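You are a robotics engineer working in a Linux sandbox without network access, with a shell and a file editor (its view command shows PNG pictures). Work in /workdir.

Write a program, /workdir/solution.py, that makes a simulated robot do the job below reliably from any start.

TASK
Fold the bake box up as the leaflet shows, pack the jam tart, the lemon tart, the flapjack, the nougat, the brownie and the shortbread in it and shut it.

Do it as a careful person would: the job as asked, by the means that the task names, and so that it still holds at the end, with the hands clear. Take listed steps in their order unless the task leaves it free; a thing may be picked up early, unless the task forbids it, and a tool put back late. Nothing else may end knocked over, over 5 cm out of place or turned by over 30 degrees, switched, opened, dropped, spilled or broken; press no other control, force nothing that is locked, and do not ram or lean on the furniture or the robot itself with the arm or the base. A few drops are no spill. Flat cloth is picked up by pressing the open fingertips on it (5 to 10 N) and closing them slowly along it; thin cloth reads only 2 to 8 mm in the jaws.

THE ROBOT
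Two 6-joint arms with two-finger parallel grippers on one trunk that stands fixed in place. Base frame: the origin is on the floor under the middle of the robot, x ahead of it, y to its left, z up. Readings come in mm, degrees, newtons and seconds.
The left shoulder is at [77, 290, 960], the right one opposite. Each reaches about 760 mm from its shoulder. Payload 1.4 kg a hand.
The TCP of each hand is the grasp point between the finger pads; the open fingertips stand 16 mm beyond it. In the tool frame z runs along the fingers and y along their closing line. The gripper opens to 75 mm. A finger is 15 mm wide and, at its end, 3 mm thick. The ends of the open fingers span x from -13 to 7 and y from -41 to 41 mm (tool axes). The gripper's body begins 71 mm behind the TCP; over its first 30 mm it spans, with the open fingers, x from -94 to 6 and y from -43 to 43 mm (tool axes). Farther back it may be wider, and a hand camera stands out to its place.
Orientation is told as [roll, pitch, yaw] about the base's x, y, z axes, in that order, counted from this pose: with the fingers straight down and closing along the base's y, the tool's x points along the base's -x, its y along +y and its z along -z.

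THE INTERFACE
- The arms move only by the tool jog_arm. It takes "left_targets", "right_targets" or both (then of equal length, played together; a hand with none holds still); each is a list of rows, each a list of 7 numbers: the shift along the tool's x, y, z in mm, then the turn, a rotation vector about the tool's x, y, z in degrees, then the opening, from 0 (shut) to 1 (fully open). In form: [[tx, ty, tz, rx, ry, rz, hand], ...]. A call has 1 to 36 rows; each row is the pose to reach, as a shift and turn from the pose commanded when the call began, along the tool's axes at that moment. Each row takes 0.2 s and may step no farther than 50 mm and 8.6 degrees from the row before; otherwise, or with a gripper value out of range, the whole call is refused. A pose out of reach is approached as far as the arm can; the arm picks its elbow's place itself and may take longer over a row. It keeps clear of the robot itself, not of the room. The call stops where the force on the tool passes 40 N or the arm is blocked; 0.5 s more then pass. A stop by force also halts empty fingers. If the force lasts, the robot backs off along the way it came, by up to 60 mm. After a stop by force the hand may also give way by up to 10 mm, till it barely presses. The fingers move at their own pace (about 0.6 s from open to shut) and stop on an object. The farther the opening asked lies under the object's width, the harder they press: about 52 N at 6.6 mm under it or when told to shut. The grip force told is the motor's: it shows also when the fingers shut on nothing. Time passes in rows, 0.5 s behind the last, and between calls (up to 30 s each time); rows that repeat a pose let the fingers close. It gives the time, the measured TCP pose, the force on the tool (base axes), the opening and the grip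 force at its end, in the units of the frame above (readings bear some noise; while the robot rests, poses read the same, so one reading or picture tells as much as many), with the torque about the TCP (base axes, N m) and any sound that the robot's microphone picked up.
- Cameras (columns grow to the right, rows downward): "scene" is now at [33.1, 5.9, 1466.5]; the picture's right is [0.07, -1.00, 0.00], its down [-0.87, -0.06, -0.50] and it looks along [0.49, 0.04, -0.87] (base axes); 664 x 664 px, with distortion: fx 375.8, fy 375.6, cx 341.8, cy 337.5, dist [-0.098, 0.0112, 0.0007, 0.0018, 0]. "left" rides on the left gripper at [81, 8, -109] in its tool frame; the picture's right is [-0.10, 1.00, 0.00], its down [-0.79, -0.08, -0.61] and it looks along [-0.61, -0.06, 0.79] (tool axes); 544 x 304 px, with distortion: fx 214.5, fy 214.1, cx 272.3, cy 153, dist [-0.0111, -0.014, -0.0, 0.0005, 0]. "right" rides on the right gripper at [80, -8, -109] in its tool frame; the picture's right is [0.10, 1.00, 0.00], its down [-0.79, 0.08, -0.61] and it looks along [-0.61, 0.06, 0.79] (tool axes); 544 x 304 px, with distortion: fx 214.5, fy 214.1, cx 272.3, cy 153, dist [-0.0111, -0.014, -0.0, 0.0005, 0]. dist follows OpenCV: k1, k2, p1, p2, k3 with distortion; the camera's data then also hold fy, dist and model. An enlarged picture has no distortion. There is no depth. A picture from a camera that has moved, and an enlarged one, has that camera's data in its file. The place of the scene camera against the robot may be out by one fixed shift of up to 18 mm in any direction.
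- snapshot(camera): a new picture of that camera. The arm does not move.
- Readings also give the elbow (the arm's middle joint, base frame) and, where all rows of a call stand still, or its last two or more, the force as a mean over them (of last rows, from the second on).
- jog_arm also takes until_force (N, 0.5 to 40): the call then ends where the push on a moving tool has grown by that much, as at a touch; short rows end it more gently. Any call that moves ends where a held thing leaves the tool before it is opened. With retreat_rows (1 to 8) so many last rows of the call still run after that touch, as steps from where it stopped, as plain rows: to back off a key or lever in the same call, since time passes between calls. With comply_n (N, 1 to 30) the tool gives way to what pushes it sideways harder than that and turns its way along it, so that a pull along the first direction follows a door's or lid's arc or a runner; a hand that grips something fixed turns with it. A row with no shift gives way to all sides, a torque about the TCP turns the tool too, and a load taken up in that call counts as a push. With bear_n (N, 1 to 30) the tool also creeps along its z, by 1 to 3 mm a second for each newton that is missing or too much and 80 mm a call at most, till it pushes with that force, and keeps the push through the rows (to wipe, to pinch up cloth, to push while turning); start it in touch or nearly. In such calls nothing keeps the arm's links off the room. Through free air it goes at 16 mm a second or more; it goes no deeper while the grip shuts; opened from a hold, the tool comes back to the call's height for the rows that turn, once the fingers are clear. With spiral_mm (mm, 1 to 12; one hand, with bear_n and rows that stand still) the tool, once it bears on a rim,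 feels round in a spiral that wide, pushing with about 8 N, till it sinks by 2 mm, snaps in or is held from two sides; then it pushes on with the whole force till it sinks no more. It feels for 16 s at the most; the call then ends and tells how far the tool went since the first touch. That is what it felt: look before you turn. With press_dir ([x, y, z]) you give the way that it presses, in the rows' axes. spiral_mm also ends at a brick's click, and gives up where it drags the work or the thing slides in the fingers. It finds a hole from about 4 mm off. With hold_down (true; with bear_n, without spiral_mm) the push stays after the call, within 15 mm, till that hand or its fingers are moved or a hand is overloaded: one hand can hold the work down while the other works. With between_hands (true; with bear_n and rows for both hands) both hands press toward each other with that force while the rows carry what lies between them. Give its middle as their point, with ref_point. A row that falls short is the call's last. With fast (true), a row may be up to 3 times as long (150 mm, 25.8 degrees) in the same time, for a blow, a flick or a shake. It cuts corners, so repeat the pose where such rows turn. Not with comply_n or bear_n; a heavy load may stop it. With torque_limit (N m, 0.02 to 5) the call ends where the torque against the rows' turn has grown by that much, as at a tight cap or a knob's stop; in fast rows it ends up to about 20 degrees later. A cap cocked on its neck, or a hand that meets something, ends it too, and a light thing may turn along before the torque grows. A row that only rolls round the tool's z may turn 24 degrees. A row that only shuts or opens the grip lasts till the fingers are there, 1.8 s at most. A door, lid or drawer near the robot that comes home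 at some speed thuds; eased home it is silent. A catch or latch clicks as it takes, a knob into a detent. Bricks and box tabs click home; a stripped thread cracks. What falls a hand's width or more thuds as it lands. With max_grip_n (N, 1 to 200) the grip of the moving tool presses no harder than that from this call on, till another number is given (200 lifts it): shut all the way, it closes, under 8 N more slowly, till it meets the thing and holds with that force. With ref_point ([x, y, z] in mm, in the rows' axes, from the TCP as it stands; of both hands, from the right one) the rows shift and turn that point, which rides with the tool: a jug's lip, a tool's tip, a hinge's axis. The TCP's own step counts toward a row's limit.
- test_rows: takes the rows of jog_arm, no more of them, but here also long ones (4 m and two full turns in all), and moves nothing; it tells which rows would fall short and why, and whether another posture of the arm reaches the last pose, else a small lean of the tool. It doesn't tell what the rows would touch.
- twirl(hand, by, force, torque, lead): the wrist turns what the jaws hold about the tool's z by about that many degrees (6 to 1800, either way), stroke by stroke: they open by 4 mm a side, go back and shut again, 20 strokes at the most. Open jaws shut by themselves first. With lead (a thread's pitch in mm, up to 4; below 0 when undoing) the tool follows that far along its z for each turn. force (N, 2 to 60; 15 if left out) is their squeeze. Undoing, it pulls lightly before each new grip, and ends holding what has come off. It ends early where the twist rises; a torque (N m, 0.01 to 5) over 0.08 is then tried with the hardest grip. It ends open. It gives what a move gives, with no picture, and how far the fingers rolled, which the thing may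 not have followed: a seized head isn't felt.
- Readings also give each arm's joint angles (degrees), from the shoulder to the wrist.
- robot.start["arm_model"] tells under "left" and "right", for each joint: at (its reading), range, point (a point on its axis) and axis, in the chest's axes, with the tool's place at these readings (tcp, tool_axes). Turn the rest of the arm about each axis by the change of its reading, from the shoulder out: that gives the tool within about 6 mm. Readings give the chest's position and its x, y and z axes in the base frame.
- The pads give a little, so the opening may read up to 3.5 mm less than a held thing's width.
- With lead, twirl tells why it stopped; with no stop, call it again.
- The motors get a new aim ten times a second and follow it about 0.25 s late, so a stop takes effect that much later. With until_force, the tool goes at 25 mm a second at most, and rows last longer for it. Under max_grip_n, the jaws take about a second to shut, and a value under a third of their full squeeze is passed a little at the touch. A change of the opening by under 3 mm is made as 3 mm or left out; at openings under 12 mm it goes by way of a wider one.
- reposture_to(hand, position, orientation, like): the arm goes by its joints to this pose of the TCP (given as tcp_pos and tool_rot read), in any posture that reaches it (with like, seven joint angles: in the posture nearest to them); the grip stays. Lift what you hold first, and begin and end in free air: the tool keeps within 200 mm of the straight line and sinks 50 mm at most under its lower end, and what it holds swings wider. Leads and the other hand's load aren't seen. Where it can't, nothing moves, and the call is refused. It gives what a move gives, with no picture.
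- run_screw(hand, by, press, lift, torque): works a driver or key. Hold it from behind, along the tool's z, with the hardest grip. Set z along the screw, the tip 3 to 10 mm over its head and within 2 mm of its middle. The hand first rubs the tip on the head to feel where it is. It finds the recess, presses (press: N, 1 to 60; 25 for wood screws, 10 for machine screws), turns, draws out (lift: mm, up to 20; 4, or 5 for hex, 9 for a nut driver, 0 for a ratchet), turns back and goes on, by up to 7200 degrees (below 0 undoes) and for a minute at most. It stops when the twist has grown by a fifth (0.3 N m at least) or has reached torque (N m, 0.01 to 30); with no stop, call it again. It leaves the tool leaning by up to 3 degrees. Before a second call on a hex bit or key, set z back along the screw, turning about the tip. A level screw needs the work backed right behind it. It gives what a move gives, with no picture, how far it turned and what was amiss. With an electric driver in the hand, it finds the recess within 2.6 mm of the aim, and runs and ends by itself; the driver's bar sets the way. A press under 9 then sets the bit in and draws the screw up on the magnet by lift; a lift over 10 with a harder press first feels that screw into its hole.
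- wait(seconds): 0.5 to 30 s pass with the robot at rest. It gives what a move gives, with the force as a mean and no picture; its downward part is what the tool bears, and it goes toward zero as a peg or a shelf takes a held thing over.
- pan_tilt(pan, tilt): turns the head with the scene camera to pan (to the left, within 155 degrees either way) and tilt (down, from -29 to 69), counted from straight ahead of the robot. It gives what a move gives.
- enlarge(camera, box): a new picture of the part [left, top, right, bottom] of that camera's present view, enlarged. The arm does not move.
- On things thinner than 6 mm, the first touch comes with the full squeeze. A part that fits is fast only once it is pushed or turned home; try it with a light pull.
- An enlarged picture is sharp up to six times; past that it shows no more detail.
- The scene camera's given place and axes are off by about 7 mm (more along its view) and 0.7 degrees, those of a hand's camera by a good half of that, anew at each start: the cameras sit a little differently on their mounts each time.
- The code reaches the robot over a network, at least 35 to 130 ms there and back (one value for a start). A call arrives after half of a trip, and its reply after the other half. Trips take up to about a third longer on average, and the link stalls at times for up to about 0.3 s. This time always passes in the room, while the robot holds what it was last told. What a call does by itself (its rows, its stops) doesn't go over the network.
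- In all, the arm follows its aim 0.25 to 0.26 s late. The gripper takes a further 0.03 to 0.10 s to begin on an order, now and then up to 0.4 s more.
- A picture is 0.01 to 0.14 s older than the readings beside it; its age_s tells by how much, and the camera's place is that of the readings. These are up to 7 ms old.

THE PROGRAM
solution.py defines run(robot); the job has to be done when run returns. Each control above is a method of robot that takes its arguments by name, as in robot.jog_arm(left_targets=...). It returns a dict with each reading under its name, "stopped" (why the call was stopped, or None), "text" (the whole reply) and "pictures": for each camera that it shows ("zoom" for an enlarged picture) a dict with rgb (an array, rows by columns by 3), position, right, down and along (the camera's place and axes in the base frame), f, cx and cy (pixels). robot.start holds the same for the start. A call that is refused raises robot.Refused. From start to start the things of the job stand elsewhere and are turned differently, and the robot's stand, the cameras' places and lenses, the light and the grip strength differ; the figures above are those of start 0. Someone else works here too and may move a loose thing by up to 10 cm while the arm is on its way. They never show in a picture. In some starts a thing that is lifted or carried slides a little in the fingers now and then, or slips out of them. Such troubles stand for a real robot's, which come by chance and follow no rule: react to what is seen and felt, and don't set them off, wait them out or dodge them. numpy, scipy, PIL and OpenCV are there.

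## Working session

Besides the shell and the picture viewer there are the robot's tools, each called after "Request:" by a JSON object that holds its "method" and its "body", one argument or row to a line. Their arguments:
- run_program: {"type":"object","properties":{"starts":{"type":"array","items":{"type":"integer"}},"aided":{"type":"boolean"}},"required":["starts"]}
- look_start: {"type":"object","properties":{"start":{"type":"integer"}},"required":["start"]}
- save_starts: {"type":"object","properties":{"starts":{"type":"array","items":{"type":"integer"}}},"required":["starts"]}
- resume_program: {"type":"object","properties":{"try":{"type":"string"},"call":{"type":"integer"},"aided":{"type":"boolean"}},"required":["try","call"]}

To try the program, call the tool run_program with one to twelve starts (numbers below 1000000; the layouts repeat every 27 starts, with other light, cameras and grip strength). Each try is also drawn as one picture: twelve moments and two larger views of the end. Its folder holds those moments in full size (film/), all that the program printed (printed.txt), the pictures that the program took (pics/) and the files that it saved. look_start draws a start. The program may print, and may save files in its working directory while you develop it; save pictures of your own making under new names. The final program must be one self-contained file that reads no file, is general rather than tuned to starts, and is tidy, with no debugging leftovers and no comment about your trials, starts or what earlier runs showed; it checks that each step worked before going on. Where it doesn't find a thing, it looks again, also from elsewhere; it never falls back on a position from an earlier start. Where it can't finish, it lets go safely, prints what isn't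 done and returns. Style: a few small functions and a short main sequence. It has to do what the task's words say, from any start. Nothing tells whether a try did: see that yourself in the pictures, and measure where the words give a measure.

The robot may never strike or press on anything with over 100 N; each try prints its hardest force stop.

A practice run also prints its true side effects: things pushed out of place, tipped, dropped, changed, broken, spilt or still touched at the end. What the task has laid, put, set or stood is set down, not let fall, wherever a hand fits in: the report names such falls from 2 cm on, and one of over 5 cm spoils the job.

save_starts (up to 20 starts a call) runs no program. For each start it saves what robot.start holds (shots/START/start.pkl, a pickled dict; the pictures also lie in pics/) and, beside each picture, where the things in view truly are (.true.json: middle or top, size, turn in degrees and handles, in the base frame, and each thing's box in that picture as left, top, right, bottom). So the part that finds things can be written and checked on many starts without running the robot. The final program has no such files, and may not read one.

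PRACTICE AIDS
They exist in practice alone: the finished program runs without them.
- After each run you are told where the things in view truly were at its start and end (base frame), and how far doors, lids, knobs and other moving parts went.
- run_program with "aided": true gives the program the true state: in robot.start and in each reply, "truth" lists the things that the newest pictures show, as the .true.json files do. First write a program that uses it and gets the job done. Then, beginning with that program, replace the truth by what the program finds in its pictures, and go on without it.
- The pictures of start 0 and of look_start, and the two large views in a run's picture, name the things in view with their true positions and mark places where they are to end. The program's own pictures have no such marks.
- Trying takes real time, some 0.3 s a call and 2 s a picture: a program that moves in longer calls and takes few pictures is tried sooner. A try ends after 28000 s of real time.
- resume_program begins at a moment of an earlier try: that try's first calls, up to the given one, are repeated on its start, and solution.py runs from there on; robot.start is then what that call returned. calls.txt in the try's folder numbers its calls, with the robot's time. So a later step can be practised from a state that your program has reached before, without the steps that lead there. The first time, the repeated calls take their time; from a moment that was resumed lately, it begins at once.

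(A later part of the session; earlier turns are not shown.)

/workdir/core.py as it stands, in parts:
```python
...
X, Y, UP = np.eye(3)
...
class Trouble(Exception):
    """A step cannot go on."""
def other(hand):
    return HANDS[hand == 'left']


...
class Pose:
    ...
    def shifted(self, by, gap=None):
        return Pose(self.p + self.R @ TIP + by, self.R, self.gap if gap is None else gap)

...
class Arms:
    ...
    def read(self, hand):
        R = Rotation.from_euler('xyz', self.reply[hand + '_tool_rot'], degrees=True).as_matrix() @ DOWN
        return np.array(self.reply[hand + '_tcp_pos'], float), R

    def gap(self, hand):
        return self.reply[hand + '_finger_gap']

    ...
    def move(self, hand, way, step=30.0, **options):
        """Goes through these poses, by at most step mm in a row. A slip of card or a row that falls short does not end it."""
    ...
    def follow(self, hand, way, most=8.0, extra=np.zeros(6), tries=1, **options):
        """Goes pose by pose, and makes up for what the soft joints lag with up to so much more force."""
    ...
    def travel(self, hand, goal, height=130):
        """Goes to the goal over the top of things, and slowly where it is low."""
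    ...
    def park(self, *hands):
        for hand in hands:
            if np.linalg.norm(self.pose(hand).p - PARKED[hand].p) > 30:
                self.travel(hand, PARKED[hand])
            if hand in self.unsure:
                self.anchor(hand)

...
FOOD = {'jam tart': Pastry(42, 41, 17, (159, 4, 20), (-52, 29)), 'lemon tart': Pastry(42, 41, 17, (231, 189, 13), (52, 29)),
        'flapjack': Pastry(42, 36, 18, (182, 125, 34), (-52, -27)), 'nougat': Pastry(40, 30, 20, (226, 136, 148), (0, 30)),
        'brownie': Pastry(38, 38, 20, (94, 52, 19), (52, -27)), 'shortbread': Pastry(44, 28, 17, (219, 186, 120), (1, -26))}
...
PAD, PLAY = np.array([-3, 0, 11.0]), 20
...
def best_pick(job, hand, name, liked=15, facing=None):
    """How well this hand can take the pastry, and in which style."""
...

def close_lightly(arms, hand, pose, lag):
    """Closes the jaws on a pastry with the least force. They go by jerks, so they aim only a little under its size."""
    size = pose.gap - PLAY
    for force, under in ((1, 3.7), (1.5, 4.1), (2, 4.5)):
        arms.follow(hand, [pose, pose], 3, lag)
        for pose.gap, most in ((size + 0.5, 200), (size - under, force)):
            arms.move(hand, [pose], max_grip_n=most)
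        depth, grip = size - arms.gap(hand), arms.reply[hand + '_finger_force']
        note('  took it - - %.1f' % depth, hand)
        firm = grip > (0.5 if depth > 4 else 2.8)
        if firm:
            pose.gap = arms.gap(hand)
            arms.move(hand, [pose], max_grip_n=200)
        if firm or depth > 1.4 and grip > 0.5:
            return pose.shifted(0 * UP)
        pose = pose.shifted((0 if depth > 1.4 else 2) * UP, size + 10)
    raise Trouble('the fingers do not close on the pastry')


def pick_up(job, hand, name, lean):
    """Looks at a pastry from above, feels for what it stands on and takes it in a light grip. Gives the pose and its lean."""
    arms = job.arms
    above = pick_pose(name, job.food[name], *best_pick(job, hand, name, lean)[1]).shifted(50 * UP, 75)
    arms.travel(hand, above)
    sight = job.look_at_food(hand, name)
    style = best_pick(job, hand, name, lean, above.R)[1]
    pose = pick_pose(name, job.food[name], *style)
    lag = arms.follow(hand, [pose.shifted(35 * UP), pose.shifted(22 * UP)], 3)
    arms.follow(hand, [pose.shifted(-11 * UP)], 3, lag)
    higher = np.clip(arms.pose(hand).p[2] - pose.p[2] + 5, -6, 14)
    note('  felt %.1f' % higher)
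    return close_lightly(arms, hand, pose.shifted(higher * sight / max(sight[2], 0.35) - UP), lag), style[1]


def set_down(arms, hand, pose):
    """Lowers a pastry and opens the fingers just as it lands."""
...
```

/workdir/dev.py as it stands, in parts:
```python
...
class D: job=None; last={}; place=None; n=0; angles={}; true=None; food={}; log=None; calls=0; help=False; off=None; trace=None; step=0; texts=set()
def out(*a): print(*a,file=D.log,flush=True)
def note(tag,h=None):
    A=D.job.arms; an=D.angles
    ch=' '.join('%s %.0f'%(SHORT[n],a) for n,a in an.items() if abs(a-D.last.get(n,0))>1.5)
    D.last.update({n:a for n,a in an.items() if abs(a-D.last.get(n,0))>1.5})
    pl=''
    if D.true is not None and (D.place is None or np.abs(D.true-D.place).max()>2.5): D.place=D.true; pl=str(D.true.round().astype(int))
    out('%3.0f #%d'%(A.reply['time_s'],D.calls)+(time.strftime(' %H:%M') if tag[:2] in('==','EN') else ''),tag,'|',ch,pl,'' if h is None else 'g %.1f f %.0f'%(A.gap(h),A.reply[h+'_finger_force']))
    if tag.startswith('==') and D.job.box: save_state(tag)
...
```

```bash
cd /workdir; python3 - <<'E'
s=open('/workdir/src/f_pack.py').read()
a=s.index('def close_lightly'); b=s.index('def pick_up')
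s=s[:a]+'''def close_lightly(arms, hand, pose, lag):
    """Closes the jaws on a pastry with the least force. They go by jerks, so they aim only just under its size."""
    size = pose.gap - PLAY
    for more in np.linspace(0, 1, 6):
        arms.follow(hand, [pose, pose], 3, lag)
        for pose.gap, most in ((size + 0.5 - more, 200), (size - 2.6 - more, 1 + more)):
            arms.move(hand, [pose], max_grip_n=float(most))
        closed, grip = arms.gap(hand) < size - 1.4, arms.reply[hand + '_finger_force']
        note('  took it - - %.1f %.1f' % (size - arms.gap(hand), grip), hand)
        if grip > (0.5 if closed else 2.8):
            return pose.shifted(0 * UP)
        pose = pose.shifted((0 if closed else 1.5) * UP, size + 10)
    raise Trouble('the fingers do not close on the pastry')


'''+s[b:]
open('/workdir/src/f_pack.py','w').write(s)
E
./mk.sh; cat > solution.py <<'E'
import sys; sys.path.insert(0,'/workdir')
import dev,core
from core import *
def trial(job,name,hand):
    arms=job.arms; F=dev.D.food
    for n in job.food:
        if n in F: job.food[n][:2]=F[n][:2]+dev.D.off[:2]; job.food[n][3]=F[n][3]
    if F[name][2]>756 or best_pick(job,hand,name)[0]<-8: return
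    try:
        arms.park(other(hand))
        taken,lean=pick_up(job,hand,name,15); arms.laden=True
        arms.travel(hand,taken.shifted(70*UP),80)
        dev.out('R',hand,name[:2],'%.0f %.1f %.1f'%(F[name][2]-753,arms.gap(hand),arms.reply[hand+'_finger_force']))
        set_down(arms,hand,taken)
    except Trouble as t:
        dev.out('T',hand,name[:2],t); arms.laden=False
        p=arms.pose(hand).shifted(0*UP,min(75,arms.gap(hand)+16)); arms.move(hand,[p,p,p,p.shifted(50*UP)],max_grip_n=200)
def steps(job):
    yield get_ready,
    N=list(FOOD)
    for hand,end in (('left',520),('right',900)):
        for k in [3,4,0,3,4,1,3,4,2,3,4,5]*4:
            if job.arms.reply['time_s']<end: yield trial,N[k],hand
def run(robot): core.TRIES=2; dev.run(robot,False,steps)
E
cp solution.py my/exp_grip7.py; python3 -c "import solution"
```

```text
(no output)
```

Request:
{"method": "run_program", "body": {
  "starts": [316,317,318,247,319,273,279,314,315,275,271,312],
  "aided": true
}}

```text
start 316: the program ran to its end; ended at 918 s after 630 calls; force stops 0; side effects: none; picture: runs/094_start316/film.png
truly, at the start (base frame, mm): bake box middle [422.0, 251.0, 741.0], turned -122.0 degrees; jam tart middle [398.0, -165.0, 752.0], turned 29.0 degrees; bake box inside top [424.0, 250.0, 743.0], turned -122.0 degrees; lemon tart middle [468.0, -134.0, 752.0], turned 17.0 degrees; flapjack middle [368.0, -96.0, 753.0], turned 28.0 degrees; nougat middle [437.0, -66.0, 754.0], turned 21.0 degrees; brownie middle [337.0, -28.0, 754.0], turned 32.0 degrees; shortbread middle [407.0, 3.0, 752.0], turned 19.0 degrees; bake box right front ear middle [275.0, 208.0, 741.0], turned to -0.0 degrees (shut 90.0, open 0.0); bake box right side middle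 [362.0, 153.0, 741.0], turned to 0.0 degrees (shut 90.0, open 0.0); baking tray middle [402.0, -81.0, 744.0], turned 24.0 degrees; bake box front wall middle [337.0, 304.0, 741.0], turned to -0.0 degrees (shut 90.0, open 0.0); bake box right back ear middle [446.0, 101.0, 741.0], turned to 0.0 degrees (shut 90.0, open 0.0); bake box wall top middle [315.0, 318.0, 741.0], turned to -0.0 degrees (shut 90.0, open 0.0); bake box inner wall middle [292.0, 332.0, 741.0], turned to 0.0 degrees (shut 90.0, open 0.0); bake box back wall middle [508.0, 198.0, 741.0], turned to -0.0 degrees (shut 90.0, open 0.0)
truly, at the end (base frame, mm): bake box middle [422.0, 251.0, 741.0], turned -122.0 degrees; jam tart middle [397.0, -174.0, 752.0], turned 30.0 degrees; bake box inside top [424.0, 250.0, 743.0], turned -122.0 degrees; lemon tart middle [469.0, -136.0, 752.0], turned 21.0 degrees; flapjack middle [368.0, -101.0, 753.0], turned 24.0 degrees; nougat middle [453.0, -71.0, 754.0], turned 5.0 degrees; brownie middle [337.0, -41.0, 754.0], turned 14.0 degrees; shortbread middle [406.0, -1.0, 752.0], turned 19.0 degrees; baking tray middle [402.0, -85.0, 744.0], turned 25.0 degrees; bake box right lid wing middle [535.0, 57.0, 741.0], turned to 0.0 degrees (shut 90.0, open 0.0); bake box right back ear middle [446.0, 101.0, 741.0], turned to 0.0 degrees (shut 90.0, open 0.0); bake box inner wall middle [292.0, 332.0, 741.0], turned to 0.0 degrees (shut 90.0, open 0.0); bake box left front ear middle [396.0, 403.0, 741.0], turned to -0.0 degrees (shut 90.0, open 0.0); bake box wall top middle [315.0, 318.0, 741.0], turned to -0.0 degrees (shut 90.0, open 0.0); bake box right side middle [362.0, 153.0, 741.0], turned to 0.0 degrees (shut 90.0, open 0.0); bake box front wall middle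 [337.0, 304.0, 741.0], turned to -0.0 degrees (shut 90.0, open 0.0)
truly, parts that move: bake box right front ear turns from 90 (shut) to 0 (open) degrees: -0 at the start, -0 to -0 on the way, -0 at the end; bake box right side turns from 90 (shut) to 0 (open) degrees: 0 at the start, 0 to 0 on the way, 0 at the end; bake box front wall turns from 90 (shut) to 0 (open) degrees: -0 at the start, -0 to -0 on the way, -0 at the end; bake box right back ear turns from 90 (shut) to 0 (open) degrees: 0 at the start, 0 to 0 on the way, 0 at the end; bake box wall top turns from 90 (shut) to 0 (open) degrees: -0 at the start, -0 to -0 on the way, -0 at the end; bake box inner wall turns from 90 (shut) to 0 (open) degrees: 0 at the start, 0 to 0 on the way, 0 at the end; bake box back wall turns from 90 (shut) to 0 (open) degrees: -0 at the start, -0 to -0 on the way, -0 at the end; bake box left front ear turns from 90 (shut) to 0 (open) degrees: -0 at the start, -0 to -0 on the way, -0 at the end

start 317: the program ran to its end; ended at 903 s after 642 calls; force stops 0; side effects: bake nougat broken; picture: runs/094_start317/film.png
truly, at the start (base frame, mm): bake box middle [447.0, 318.0, 741.0], turned -27.0 degrees; jam tart middle [360.0, -126.0, 752.0], turned 7.0 degrees; bake box inside top [448.0, 320.0, 743.0], turned -27.0 degrees; lemon tart middle [436.0, -124.0, 752.0], turned -5.0 degrees; flapjack middle [358.0, -51.0, 753.0], turned 6.0 degrees; nougat middle [434.0, -49.0, 754.0], turned -1.0 degrees; brownie middle [355.0, 24.0, 754.0], turned 10.0 degrees; shortbread middle [431.0, 26.0, 752.0], turned -3.0 degrees; bake box front wall middle [401.0, 229.0, 741.0], turned to -0.0 degrees (shut 90.0, open 0.0); bake box wall top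 middle [389.0, 205.0, 741.0], turned to -0.0 degrees (shut 90.0, open 0.0); bake box inner wall middle [377.0, 182.0, 741.0], turned to 0.0 degrees (shut 90.0, open 0.0); bake box left front ear middle [298.0, 280.0, 741.0], turned to -0.0 degrees (shut 90.0, open 0.0); bake box left side middle [345.0, 371.0, 741.0], turned to 0.0 degrees (shut 90.0, open 0.0); bake box right front ear middle [502.0, 175.0, 741.0], turned to -0.0 degrees (shut 90.0, open 0.0); bake box right side middle [549.0, 266.0, 741.0], turned to 0.0 degrees (shut 90.0, open 0.0); bake box back wall middle [493.0, 408.0, 741.0], turned to -0.0 degrees (shut 90.0, open 0.0)
truly, at the end (base frame, mm): bake box middle [447.0, 318.0, 741.0], turned -27.0 degrees; jam tart middle [359.0, -136.0, 752.0], turned 9.0 degrees; bake box inside top [448.0, 320.0, 743.0], turned -27.0 degrees; lemon tart middle [434.0, -128.0, 752.0], turned -6.0 degrees; flapjack middle [359.0, -51.0, 753.0], turned 4.0 degrees; nougat middle [456.0, -53.0, 754.0], turned 3.0 degrees; brownie middle [367.0, 20.0, 754.0], turned 5.0 degrees; shortbread middle [434.0, 27.0, 752.0], turned -1.0 degrees; baking tray middle [396.0, -51.0, 744.0], turned 2.0 degrees; bake box left back ear middle [391.0, 460.0, 741.0], turned to 0.0 degrees (shut 90.0, open 0.0); bake box left side middle [345.0, 371.0, 741.0], turned to 0.0 degrees (shut 90.0, open 0.0); bake box inner wall middle [377.0, 182.0, 741.0], turned to 0.0 degrees (shut 90.0, open 0.0); bake box left lid wing middle [445.0, 543.0, 741.0], turned to 0.0 degrees (shut 90.0, open 0.0); bake box left front ear middle [298.0, 280.0, 741.0], turned to -0.0 degrees (shut 90.0, open 0.0); bake box wall top middle [389.0, 205.0, 741.0], turned to -0.0 degrees (shut 90.0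, open 0.0); bake box right front ear middle [502.0, 175.0, 741.0], turned to -0.0 degrees (shut 90.0, open 0.0)
truly, parts that move: bake box front wall turns from 90 (shut) to 0 (open) degrees: -0 at the start, -0 to -0 on the way, -0 at the end; bake box wall top turns from 90 (shut) to 0 (open) degrees: -0 at the start, -0 to -0 on the way, -0 at the end; bake box inner wall turns from 90 (shut) to 0 (open) degrees: 0 at the start, 0 to 0 on the way, 0 at the end; bake box left front ear turns from 90 (shut) to 0 (open) degrees: -0 at the start, -0 to -0 on the way, -0 at the end; bake box left side turns from 90 (shut) to 0 (open) degrees: 0 at the start, 0 to 0 on the way, 0 at the end; bake box right front ear turns from 90 (shut) to 0 (open) degrees: -0 at the start, -0 to -0 on the way, -0 at the end; bake box right side turns from 90 (shut) to 0 (open) degrees: 0 at the start, 0 to 0 on the way, 0 at the end; bake box back wall turns from 90 (shut) to 0 (open) degrees: -0 at the start, -0 to -0 on the way, -0 at the end

start 318: the program ran to its end; ended at 901 s after 659 calls; force stops 0; side effects: none; picture: runs/094_start318/film.png
truly, at the start (base frame, mm): bake box middle [297.0, 150.0, 741.0], turned -28.0 degrees; jam tart middle [323.0, -101.0, 752.0], turned 177.0 degrees; bake box inside top [298.0, 152.0, 743.0], turned -28.0 degrees; lemon tart middle [248.0, -91.0, 752.0], turned 165.0 degrees; flapjack middle [313.0, -176.0, 753.0], turned 176.0 degrees; nougat middle [238.0, -166.0, 754.0], turned 169.0 degrees; brownie middle [303.0, -250.0, 754.0], turned -180.0 degrees; shortbread middle [228.0, -240.0, 752.0], turned 167.0 degrees; bake box right side middle [398.0, 96.0, 741.0], turned to 0.0 degrees (shut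 90.0, open 0.0); bake box front wall middle [249.0, 62.0, 741.0], turned to -0.0 degrees (shut 90.0, open 0.0); bake box right front ear middle [350.0, 6.0, 741.0], turned to -0.0 degrees (shut 90.0, open 0.0); bake box wall top middle [237.0, 38.0, 741.0], turned to -0.0 degrees (shut 90.0, open 0.0); bake box inner wall middle [224.0, 15.0, 741.0], turned to 0.0 degrees (shut 90.0, open 0.0); baking tray middle [275.0, -171.0, 744.0], turned 172.0 degrees; bake box back wall middle [344.0, 239.0, 741.0], turned to -0.0 degrees (shut 90.0, open 0.0); bake box right back ear middle [445.0, 184.0, 741.0], turned to 0.0 degrees (shut 90.0, open 0.0)
truly, at the end (base frame, mm): bake box middle [297.0, 150.0, 741.0], turned -28.0 degrees; jam tart middle [329.0, -102.0, 752.0], turned 177.0 degrees; bake box inside top [298.0, 152.0, 743.0], turned -28.0 degrees; lemon tart middle [249.0, -94.0, 752.0], turned 167.0 degrees; flapjack middle [331.0, -184.0, 753.0], turned 168.0 degrees; nougat middle [260.0, -171.0, 763.0], turned 3.0 degrees; brownie middle [298.0, -272.0, 756.0], turned 159.0 degrees; shortbread middle [230.0, -243.0, 752.0], turned 169.0 degrees; baking tray middle [278.0, -170.0, 744.0], turned 173.0 degrees; bake box inner wall middle [224.0, 15.0, 741.0], turned to 0.0 degrees (shut 90.0, open 0.0); bake box wall top middle [237.0, 38.0, 741.0], turned to -0.0 degrees (shut 90.0, open 0.0); bake box right front ear middle [350.0, 6.0, 741.0], turned to -0.0 degrees (shut 90.0, open 0.0); bake box front wall middle [249.0, 62.0, 741.0], turned to -0.0 degrees (shut 90.0, open 0.0); bake box right side middle [398.0, 96.0, 741.0], turned to 0.0 degrees (shut 90.0, open 0.0); bake box left lid wing middle [298.0, 375.0, 741.0], turned to 0.0 degrees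 (shut 90.0, open 0.0); bake box left side middle [195.0, 205.0, 741.0], turned to -0.0 degrees (shut 90.0, open 0.0)
truly, parts that move: bake box right side turns from 90 (shut) to 0 (open) degrees: 0 at the start, 0 to 0 on the way, 0 at the end; bake box front wall turns from 90 (shut) to 0 (open) degrees: -0 at the start, -0 to -0 on the way, -0 at the end; bake box right front ear turns from 90 (shut) to 0 (open) degrees: -0 at the start, -0 to -0 on the way, -0 at the end; bake box wall top turns from 90 (shut) to 0 (open) degrees: -0 at the start, -0 to -0 on the way, -0 at the end; bake box inner wall turns from 90 (shut) to 0 (open) degrees: 0 at the start, 0 to 0 on the way, 0 at the end; bake box back wall turns from 90 (shut) to 0 (open) degrees: -0 at the start, -0 to -0 on the way, -0 at the end; bake box right back ear turns from 90 (shut) to 0 (open) degrees: 0 at the start, 0 to 0 on the way, 0 at the end; bake box left lid wing turns from 90 (shut) to 0 (open) degrees: 0 at the start, 0 to 0 on the way, 0 at the end

start 247: the program ran to its end; ended at 922 s after 681 calls; force stops 0; side effects: none; picture: runs/094_start247/film.png
truly, at the start (base frame, mm): bake box middle [462.0, 114.0, 741.0], turned -40.0 degrees; jam tart middle [435.0, -348.0, 752.0], turned 24.0 degrees; bake box inside top [463.0, 115.0, 743.0], turned -40.0 degrees; lemon tart middle [506.0, -323.0, 752.0], turned 12.0 degrees; flapjack middle [410.0, -277.0, 753.0], turned 23.0 degrees; nougat middle [482.0, -252.0, 754.0], turned 16.0 degrees; brownie middle [385.0, -206.0, 754.0], turned 27.0 degrees; shortbread middle [457.0, -181.0, 752.0], turned 14.0 degrees; bake box left front ear middle [308.0, 109.0, 741.0], turned to -0.0 degrees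 (shut 90.0, open 0.0); bake box inner wall middle [364.0, -4.0, 741.0], turned to 0.0 degrees (shut 90.0, open 0.0); bake box wall top middle [381.0, 16.0, 741.0], turned to -0.0 degrees (shut 90.0, open 0.0); bake box front wall middle [398.0, 37.0, 741.0], turned to -0.0 degrees (shut 90.0, open 0.0); baking tray middle [446.0, -264.0, 744.0], turned 19.0 degrees; bake box left side middle [373.0, 188.0, 741.0], turned to 0.0 degrees (shut 90.0, open 0.0); bake box right front ear middle [485.0, -38.0, 741.0], turned to -0.0 degrees (shut 90.0, open 0.0); bake box right side middle [550.0, 40.0, 741.0], turned to 0.0 degrees (shut 90.0, open 0.0)
truly, at the end (base frame, mm): bake box middle [462.0, 114.0, 741.0], turned -40.0 degrees; jam tart middle [435.0, -357.0, 752.0], turned 23.0 degrees; bake box inside top [463.0, 115.0, 743.0], turned -40.0 degrees; lemon tart middle [507.0, -328.0, 752.0], turned 11.0 degrees; flapjack middle [402.0, -285.0, 753.0], turned 26.0 degrees; nougat middle [479.0, -260.0, 754.0], turned 14.0 degrees; brownie middle [424.0, -230.0, 754.0], turned 19.0 degrees; shortbread middle [464.0, -188.0, 752.0], turned 5.0 degrees; baking tray middle [445.0, -268.0, 744.0], turned 19.0 degrees; bake box right front ear middle [485.0, -38.0, 741.0], turned to -0.0 degrees (shut 90.0, open 0.0); bake box inner wall middle [364.0, -4.0, 741.0], turned to 0.0 degrees (shut 90.0, open 0.0); bake box wall top middle [381.0, 16.0, 741.0], turned to -0.0 degrees (shut 90.0, open 0.0); bake box left back ear middle [437.0, 264.0, 741.0], turned to 0.0 degrees (shut 90.0, open 0.0); bake box front wall middle [398.0, 37.0, 741.0], turned to -0.0 degrees (shut 90.0, open 0.0); bake box left lid wing middle [508.0, 333.0, 741.0], turned to 0.0 degrees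 (shut 90.0, open 0.0); bake box left side middle [373.0, 188.0, 741.0], turned to 0.0 degrees (shut 90.0, open 0.0)
truly, parts that move: bake box left front ear turns from 90 (shut) to 0 (open) degrees: -0 at the start, -0 to -0 on the way, -0 at the end; bake box inner wall turns from 90 (shut) to 0 (open) degrees: 0 at the start, 0 to 0 on the way, 0 at the end; bake box wall top turns from 90 (shut) to 0 (open) degrees: -0 at the start, -0 to -0 on the way, -0 at the end; bake box front wall turns from 90 (shut) to 0 (open) degrees: -0 at the start, -0 to -0 on the way, -0 at the end; bake box left side turns from 90 (shut) to 0 (open) degrees: 0 at the start, 0 to 0 on the way, 0 at the end; bake box right front ear turns from 90 (shut) to 0 (open) degrees: -0 at the start, -0 to -0 on the way, -0 at the end; bake box right side turns from 90 (shut) to 0 (open) degrees: 0 at the start, 0 to 0 on the way, 0 at the end; bake box left back ear turns from 90 (shut) to 0 (open) degrees: 0 at the start, 0 to 0 on the way, 0 at the end

start 319: the program ran to its end; ended at 916 s after 642 calls; force stops 0; side effects: none; picture: runs/094_start319/film.png
truly, at the start (base frame, mm): bake box middle [335.0, 366.0, 741.0], turned -68.0 degrees; jam tart middle [380.0, -17.0, 752.0], turned -80.0 degrees; bake box inside top [337.0, 366.0, 743.0], turned -68.0 degrees; lemon tart middle [386.0, -93.0, 752.0], turned -92.0 degrees; flapjack middle [455.0, -11.0, 753.0], turned -81.0 degrees; nougat middle [461.0, -87.0, 754.0], turned -88.0 degrees; brownie middle [530.0, -5.0, 754.0], turned -77.0 degrees; shortbread middle [536.0, -81.0, 752.0], turned -90.0 degrees; bake box right front ear middle [282.0, 221.0, 741.0], turned to -0.0 degrees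 (shut 90.0, open 0.0); bake box right side middle [377.0, 258.0, 741.0], turned to 0.0 degrees (shut 90.0, open 0.0); bake box right back ear middle [470.0, 295.0, 741.0], turned to 0.0 degrees (shut 90.0, open 0.0); bake box front wall middle [242.0, 329.0, 741.0], turned to -0.0 degrees (shut 90.0, open 0.0); bake box wall top middle [217.0, 319.0, 741.0], turned to -0.0 degrees (shut 90.0, open 0.0); bake box inner wall middle [192.0, 309.0, 741.0], turned to -0.0 degrees (shut 90.0, open 0.0); bake box back wall middle [428.0, 402.0, 741.0], turned to -0.0 degrees (shut 90.0, open 0.0); bake box right lid wing middle [558.0, 341.0, 741.0], turned to 0.0 degrees (shut 90.0, open 0.0)
truly, at the end (base frame, mm): bake box middle [335.0, 366.0, 741.0], turned -68.0 degrees; jam tart middle [380.0, -17.0, 752.0], turned -80.0 degrees; bake box inside top [337.0, 366.0, 743.0], turned -68.0 degrees; lemon tart middle [385.0, -94.0, 752.0], turned -92.0 degrees; flapjack middle [456.0, -9.0, 753.0], turned -74.0 degrees; nougat middle [473.0, -92.0, 754.0], turned -64.0 degrees; brownie middle [528.0, -8.0, 754.0], turned -74.0 degrees; shortbread middle [534.0, -81.0, 752.0], turned -84.0 degrees; baking tray middle [456.0, -48.0, 744.0], turned -85.0 degrees; bake box left side middle [293.0, 473.0, 741.0], turned to 0.0 degrees (shut 90.0, open 0.0); bake box left front ear middle [198.0, 435.0, 741.0], turned to -0.0 degrees (shut 90.0, open 0.0); bake box left back ear middle [386.0, 509.0, 741.0], turned to 0.0 degrees (shut 90.0, open 0.0); bake box front wall middle [242.0, 329.0, 741.0], turned to -0.0 degrees (shut 90.0, open 0.0); bake box wall top middle [217.0, 319.0, 741.0], turned to -0.0 degrees (shut 90.0, open 0.0); bake box inner wall middle [192.0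, 309.0, 741.0], turned to -0.0 degrees (shut 90.0, open 0.0); bake box back wall middle [428.0, 402.0, 741.0], turned to -0.0 degrees (shut 90.0, open 0.0)
truly, parts that move: bake box right front ear turns from 90 (shut) to 0 (open) degrees: -0 at the start, -0 to -0 on the way, -0 at the end; bake box right side turns from 90 (shut) to 0 (open) degrees: 0 at the start, 0 to 0 on the way, 0 at the end; bake box right back ear turns from 90 (shut) to 0 (open) degrees: 0 at the start, 0 to 0 on the way, 0 at the end; bake box front wall turns from 90 (shut) to 0 (open) degrees: -0 at the start, -0 to -0 on the way, -0 at the end; bake box wall top turns from 90 (shut) to 0 (open) degrees: -0 at the start, -0 to -0 on the way, -0 at the end; bake box inner wall turns from 90 (shut) to 0 (open) degrees: -0 at the start, -0 to -0 on the way, -0 at the end; bake box back wall turns from 90 (shut) to 0 (open) degrees: -0 at the start, -0 to -0 on the way, -0 at the end; bake box right lid wing turns from 90 (shut) to 0 (open) degrees: 0 at the start, 0 to 0 on the way, 0 at the end

start 273: the program ran to its end; ended at 907 s after 634 calls; force stops 0; side effects: bake flapjack was dropped, not set down; flapjack was let fall 7 cm into its place; picture: runs/094_start273/film.png
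truly, at the start (base frame, mm): bake box middle [417.0, 239.0, 741.0], turned -98.0 degrees; jam tart middle [296.0, -145.0, 752.0], turned -26.0 degrees; bake box inside top [418.0, 239.0, 743.0], turned -98.0 degrees; lemon tart middle [361.0, -185.0, 752.0], turned -38.0 degrees; flapjack middle [335.0, -81.0, 753.0], turned -27.0 degrees; nougat middle [400.0, -121.0, 754.0], turned -34.0 degrees; brownie middle [374.0, -17.0, 754.0], turned -23.0 degrees; shortbread middle [439.0, -57.0, 752.0], turned -36.0 degrees; bake box right front ear middle [299.0, 139.0, 741.0], turned to -0.0 degrees (shut 90.0, open 0.0); baking tray middle [367.0, -101.0, 744.0], turned -31.0 degrees; bake box right side middle [401.0, 125.0, 741.0], turned to 0.0 degrees (shut 90.0, open 0.0); bake box front wall middle [317.0, 253.0, 741.0], turned to -0.0 degrees (shut 90.0, open 0.0); bake box wall top middle [291.0, 257.0, 741.0], turned to -0.0 degrees (shut 90.0, open 0.0); bake box inner wall middle [264.0, 260.0, 741.0], turned to 0.0 degrees (shut 90.0, open 0.0); bake box right back ear middle [499.0, 112.0, 741.0], turned to 0.0 degrees (shut 90.0, open 0.0); bake box left front ear middle [331.0, 367.0, 741.0], turned to -0.0 degrees (shut 90.0, open 0.0)
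truly, at the end (base frame, mm): bake box middle [417.0, 239.0, 741.0], turned -98.0 degrees; jam tart middle [290.0, -146.0, 752.0], turned -27.0 degrees; bake box inside top [418.0, 239.0, 743.0], turned -98.0 degrees; lemon tart middle [356.0, -191.0, 752.0], turned -41.0 degrees; flapjack middle [337.0, -82.0, 753.0], turned -30.0 degrees; nougat middle [373.0, -145.0, 754.0], turned -60.0 degrees; brownie middle [375.0, -12.0, 754.0], turned -20.0 degrees; shortbread middle [442.0, -53.0, 752.0], turned -35.0 degrees; baking tray middle [367.0, -100.0, 744.0], turned -32.0 degrees; bake box right side middle [401.0, 125.0, 741.0], turned to 0.0 degrees (shut 90.0, open 0.0); bake box right back ear middle [499.0, 112.0, 741.0], turned to 0.0 degrees (shut 90.0, open 0.0); bake box right front ear middle [299.0, 139.0, 741.0], turned to -0.0 degrees (shut 90.0, open 0.0); bake box left front ear middle [331.0, 367.0, 741.0], turned to -0.0 degrees (shut 90.0, open 0.0); bake box right lid wing middle [599.0, 108.0, 741.0], turned to 0.0 degrees (shut 90.0, open 0.0); bake box inner wall middle [264.0, 260.0, 741.0], turned to 0.0 degrees (shut 90.0, open 0.0); bake box wall top middle [291.0, 257.0, 741.0], turned to -0.0 degrees (shut 90.0, open 0.0)
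truly, parts that move: bake box right front ear turns from 90 (shut) to 0 (open) degrees: -0 at the start, -0 to -0 on the way, -0 at the end; bake box right side turns from 90 (shut) to 0 (open) degrees: 0 at the start, 0 to 0 on the way, 0 at the end; bake box front wall turns from 90 (shut) to 0 (open) degrees: -0 at the start, -0 to -0 on the way, -0 at the end; bake box wall top turns from 90 (shut) to 0 (open) degrees: -0 at the start, -0 to -0 on the way, -0 at the end; bake box inner wall turns from 90 (shut) to 0 (open) degrees: 0 at the start, 0 to 0 on the way, 0 at the end; bake box right back ear turns from 90 (shut) to 0 (open) degrees: 0 at the start, 0 to 0 on the way, 0 at the end; bake box left front ear turns from 90 (shut) to 0 (open) degrees: -0 at the start, -0 to -0 on the way, -0 at the end; bake box left side turns from 90 (shut) to 0 (open) degrees: 0 at the start, 0 to 0 on the way, 0 at the end

start 279: the program ran to its end; ended at 914 s after 612 calls; force stops 0; side effects: none; picture: runs/094_start279/film.png
truly, at the start (base frame, mm): bake box middle [374.0, 188.0, 741.0], turned -71.0 degrees; jam tart middle [424.0, -38.0, 752.0], turned -85.0 degrees; bake box inside top [376.0, 189.0, 743.0], turned -71.0 degrees; lemon tart middle [424.0, -114.0, 752.0], turned -97.0 degrees; flapjack middle [499.0, -38.0, 753.0], turned -86.0 degrees; nougat middle [499.0, -114.0, 754.0], turned -93.0 degrees; brownie middle [574.0, -37.0, 754.0], turned -82.0 degrees; shortbread middle [574.0, -113.0, 752.0], turned -95.0 degrees; bake box front wall middle [279.0, 156.0, 741.0], turned to -0.0 degrees (shut 90.0, open 0.0); bake box wall top middle [254.0, 147.0, 741.0], turned to -0.0 degrees (shut 90.0, open 0.0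); bake box inner wall middle [229.0, 139.0, 741.0], turned to -0.0 degrees (shut 90.0, open 0.0); bake box left front ear middle [240.0, 264.0, 741.0], turned to -0.0 degrees (shut 90.0, open 0.0); baking tray middle [499.0, -76.0, 744.0], turned -90.0 degrees; bake box right front ear middle [314.0, 46.0, 741.0], turned to -0.0 degrees (shut 90.0, open 0.0); bake box left side middle [337.0, 297.0, 741.0], turned to 0.0 degrees (shut 90.0, open 0.0); bake box right side middle [411.0, 79.0, 741.0], turned to 0.0 degrees (shut 90.0, open 0.0)
truly, at the end (base frame, mm): bake box middle [374.0, 188.0, 741.0], turned -71.0 degrees; jam tart middle [435.0, -69.0, 752.0], turned -85.0 degrees; bake box inside top [376.0, 189.0, 743.0], turned -71.0 degrees; lemon tart middle [429.0, -114.0, 752.0], turned -98.0 degrees; flapjack middle [501.0, -35.0, 753.0], turned -84.0 degrees; nougat middle [515.0, -113.0, 754.0], turned -99.0 degrees; brownie middle [581.0, -39.0, 754.0], turned -84.0 degrees; shortbread middle [577.0, -111.0, 752.0], turned -94.0 degrees; baking tray middle [499.0, -75.0, 744.0], turned -89.0 degrees; bake box right side middle [411.0, 79.0, 741.0], turned to 0.0 degrees (shut 90.0, open 0.0); bake box right front ear middle [314.0, 46.0, 741.0], turned to -0.0 degrees (shut 90.0, open 0.0); bake box right back ear middle [505.0, 111.0, 741.0], turned to 0.0 degrees (shut 90.0, open 0.0); bake box right lid wing middle [595.0, 152.0, 741.0], turned to 0.0 degrees (shut 90.0, open 0.0); bake box front wall middle [279.0, 156.0, 741.0], turned to -0.0 degrees (shut 90.0, open 0.0); bake box wall top middle [254.0, 147.0, 741.0], turned to -0.0 degrees (shut 90.0, open 0.0); bake box back wall middle [469.0, 220.0, 741.0], turned to -0.0 degrees (shut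 90.0, open 0.0)
truly, parts that move: bake box front wall turns from 90 (shut) to 0 (open) degrees: -0 at the start, -0 to -0 on the way, -0 at the end; bake box wall top turns from 90 (shut) to 0 (open) degrees: -0 at the start, -0 to -0 on the way, -0 at the end; bake box inner wall turns from 90 (shut) to 0 (open) degrees: -0 at the start, -0 to -0 on the way, -0 at the end; bake box left front ear turns from 90 (shut) to 0 (open) degrees: -0 at the start, -0 to -0 on the way, -0 at the end; bake box right front ear turns from 90 (shut) to 0 (open) degrees: -0 at the start, -0 to -0 on the way, -0 at the end; bake box left side turns from 90 (shut) to 0 (open) degrees: 0 at the start, 0 to 0 on the way, 0 at the end; bake box right side turns from 90 (shut) to 0 (open) degrees: 0 at the start, 0 to 0 on the way, 0 at the end; bake box left back ear turns from 90 (shut) to 0 (open) degrees: 0 at the start, 0 to 0 on the way, 0 at the end

start 314: the program ran to its end; ended at 929 s after 637 calls; force stops 0; side effects: none; picture: runs/094_start314/film.png
truly, at the start (base frame, mm): bake box middle [397.0, 229.0, 741.0], turned -106.0 degrees; jam tart middle [292.0, -103.0, 752.0], turned -76.0 degrees; bake box inside top [399.0, 228.0, 743.0], turned -106.0 degrees; lemon tart middle [304.0, -178.0, 752.0], turned -88.0 degrees; flapjack middle [366.0, -92.0, 753.0], turned -77.0 degrees; nougat middle [378.0, -167.0, 754.0], turned -84.0 degrees; brownie middle [441.0, -80.0, 754.0], turned -73.0 degrees; shortbread middle [452.0, -156.0, 752.0], turned -86.0 degrees; baking tray middle [372.0, -129.0, 744.0], turned -81.0 degrees; bake box right front ear middle [267.0, 147.0, 741.0], turned to -0.0 degrees (shut 90.0, open 0.0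); bake box right side middle [365.0, 118.0, 741.0], turned to 0.0 degrees (shut 90.0, open 0.0); bake box front wall middle [301.0, 257.0, 741.0], turned to -0.0 degrees (shut 90.0, open 0.0); bake box wall top middle [275.0, 264.0, 741.0], turned to -0.0 degrees (shut 90.0, open 0.0); bake box inner wall middle [250.0, 272.0, 741.0], turned to 0.0 degrees (shut 90.0, open 0.0); bake box right back ear middle [461.0, 90.0, 741.0], turned to 0.0 degrees (shut 90.0, open 0.0); bake box back wall middle [493.0, 201.0, 741.0], turned to -0.0 degrees (shut 90.0, open 0.0)
truly, at the end (base frame, mm): bake box middle [397.0, 229.0, 741.0], turned -106.0 degrees; jam tart middle [292.0, -99.0, 752.0], turned -75.0 degrees; bake box inside top [399.0, 228.0, 743.0], turned -106.0 degrees; lemon tart middle [301.0, -175.0, 752.0], turned -87.0 degrees; flapjack middle [365.0, -90.0, 753.0], turned -78.0 degrees; nougat middle [393.0, -185.0, 754.0], turned -83.0 degrees; brownie middle [447.0, -80.0, 754.0], turned -75.0 degrees; shortbread middle [453.0, -153.0, 752.0], turned -89.0 degrees; baking tray middle [371.0, -125.0, 744.0], turned -82.0 degrees; bake box right back ear middle [461.0, 90.0, 741.0], turned to 0.0 degrees (shut 90.0, open 0.0); bake box left front ear middle [331.0, 368.0, 741.0], turned to -0.0 degrees (shut 90.0, open 0.0); bake box right side middle [365.0, 118.0, 741.0], turned to 0.0 degrees (shut 90.0, open 0.0); bake box right lid wing middle [558.0, 72.0, 741.0], turned to 0.0 degrees (shut 90.0, open 0.0); bake box inner wall middle [250.0, 272.0, 741.0], turned to 0.0 degrees (shut 90.0, open 0.0); bake box wall top middle [275.0, 264.0, 741.0], turned to -0.0 degrees (shut 90.0, open 0.0); bake box right front ear middle [267.0, 147.0,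 741.0], turned to -0.0 degrees (shut 90.0, open 0.0)
truly, parts that move: bake box right front ear turns from 90 (shut) to 0 (open) degrees: -0 at the start, -0 to -0 on the way, -0 at the end; bake box right side turns from 90 (shut) to 0 (open) degrees: 0 at the start, 0 to 0 on the way, 0 at the end; bake box front wall turns from 90 (shut) to 0 (open) degrees: -0 at the start, -0 to -0 on the way, -0 at the end; bake box wall top turns from 90 (shut) to 0 (open) degrees: -0 at the start, -0 to -0 on the way, -0 at the end; bake box inner wall turns from 90 (shut) to 0 (open) degrees: 0 at the start, 0 to 0 on the way, 0 at the end; bake box right back ear turns from 90 (shut) to 0 (open) degrees: 0 at the start, 0 to 0 on the way, 0 at the end; bake box back wall turns from 90 (shut) to 0 (open) degrees: -0 at the start, -0 to -0 on the way, -0 at the end; bake box left front ear turns from 90 (shut) to 0 (open) degrees: -0 at the start, -0 to -0 on the way, -0 at the end

start 315: the program ran to its end; ended at 917 s after 649 calls; force stops 0; side effects: none; picture: runs/094_start315/film.png
truly, at the start (base frame, mm): bake box middle [405.0, 189.0, 741.0], turned -89.0 degrees; jam tart middle [385.0, -54.0, 752.0], turned -176.0 degrees; bake box inside top [407.0, 189.0, 743.0], turned -89.0 degrees; lemon tart middle [309.0, -53.0, 752.0], turned 172.0 degrees; flapjack middle [384.0, -129.0, 753.0], turned -177.0 degrees; nougat middle [308.0, -128.0, 754.0], turned 176.0 degrees; brownie middle [383.0, -204.0, 754.0], turned -173.0 degrees; shortbread middle [307.0, -203.0, 752.0], turned 174.0 degrees; bake box front wall middle [305.0, 187.0, 741.0], turned to -0.0 degrees (shut 90.0, open 0.0); baking tray middle [346.0, -129.0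, 744.0], turned 179.0 degrees; bake box wall top middle [278.0, 186.0, 741.0], turned to -0.0 degrees (shut 90.0, open 0.0); bake box right side middle [407.0, 73.0, 741.0], turned to 0.0 degrees (shut 90.0, open 0.0); bake box inner wall middle [251.0, 186.0, 741.0], turned to 0.0 degrees (shut 90.0, open 0.0); bake box right front ear middle [304.0, 72.0, 741.0], turned to -0.0 degrees (shut 90.0, open 0.0); bake box left side middle [403.0, 304.0, 741.0], turned to 0.0 degrees (shut 90.0, open 0.0); bake box left front ear middle [300.0, 302.0, 741.0], turned to -0.0 degrees (shut 90.0, open 0.0)
truly, at the end (base frame, mm): bake box middle [405.0, 189.0, 741.0], turned -89.0 degrees; jam tart middle [382.0, -52.0, 752.0], turned -175.0 degrees; bake box inside top [407.0, 189.0, 743.0], turned -89.0 degrees; lemon tart middle [311.0, -58.0, 752.0], turned 170.0 degrees; flapjack middle [305.0, -128.0, 753.0], turned -179.0 degrees; nougat middle [311.0, -133.0, 772.0], turned 176.0 degrees; brownie middle [385.0, -219.0, 754.0], turned 174.0 degrees; shortbread middle [306.0, -205.0, 752.0], turned 174.0 degrees; baking tray middle [347.0, -128.0, 744.0], turned 179.0 degrees; bake box right side middle [407.0, 73.0, 741.0], turned to 0.0 degrees (shut 90.0, open 0.0); bake box right front ear middle [304.0, 72.0, 741.0], turned to -0.0 degrees (shut 90.0, open 0.0); bake box right back ear middle [507.0, 75.0, 741.0], turned to 0.0 degrees (shut 90.0, open 0.0); bake box front wall middle [305.0, 187.0, 741.0], turned to -0.0 degrees (shut 90.0, open 0.0); bake box right lid wing middle [605.0, 87.0, 741.0], turned to 0.0 degrees (shut 90.0, open 0.0); bake box wall top middle [278.0, 186.0, 741.0], turned to -0.0 degrees (shut 90.0, open 0.0); bake box back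 wall middle [505.0, 190.0, 741.0], turned to -0.0 degrees (shut 90.0, open 0.0)
truly, parts that move: bake box front wall turns from 90 (shut) to 0 (open) degrees: -0 at the start, -0 to -0 on the way, -0 at the end; bake box wall top turns from 90 (shut) to 0 (open) degrees: -0 at the start, -0 to -0 on the way, -0 at the end; bake box right side turns from 90 (shut) to 0 (open) degrees: 0 at the start, 0 to 0 on the way, 0 at the end; bake box inner wall turns from 90 (shut) to 0 (open) degrees: 0 at the start, 0 to 0 on the way, 0 at the end; bake box right front ear turns from 90 (shut) to 0 (open) degrees: -0 at the start, -0 to -0 on the way, -0 at the end; bake box left side turns from 90 (shut) to 0 (open) degrees: 0 at the start, 0 to 0 on the way, 0 at the end; bake box left front ear turns from 90 (shut) to 0 (open) degrees: -0 at the start, -0 to -0 on the way, -0 at the end; bake box right back ear turns from 90 (shut) to 0 (open) degrees: 0 at the start, 0 to 0 on the way, 0 at the end

start 275: the program ran to its end; ended at 914 s after 637 calls; force stops 0; side effects: none; picture: runs/094_start275/film.png
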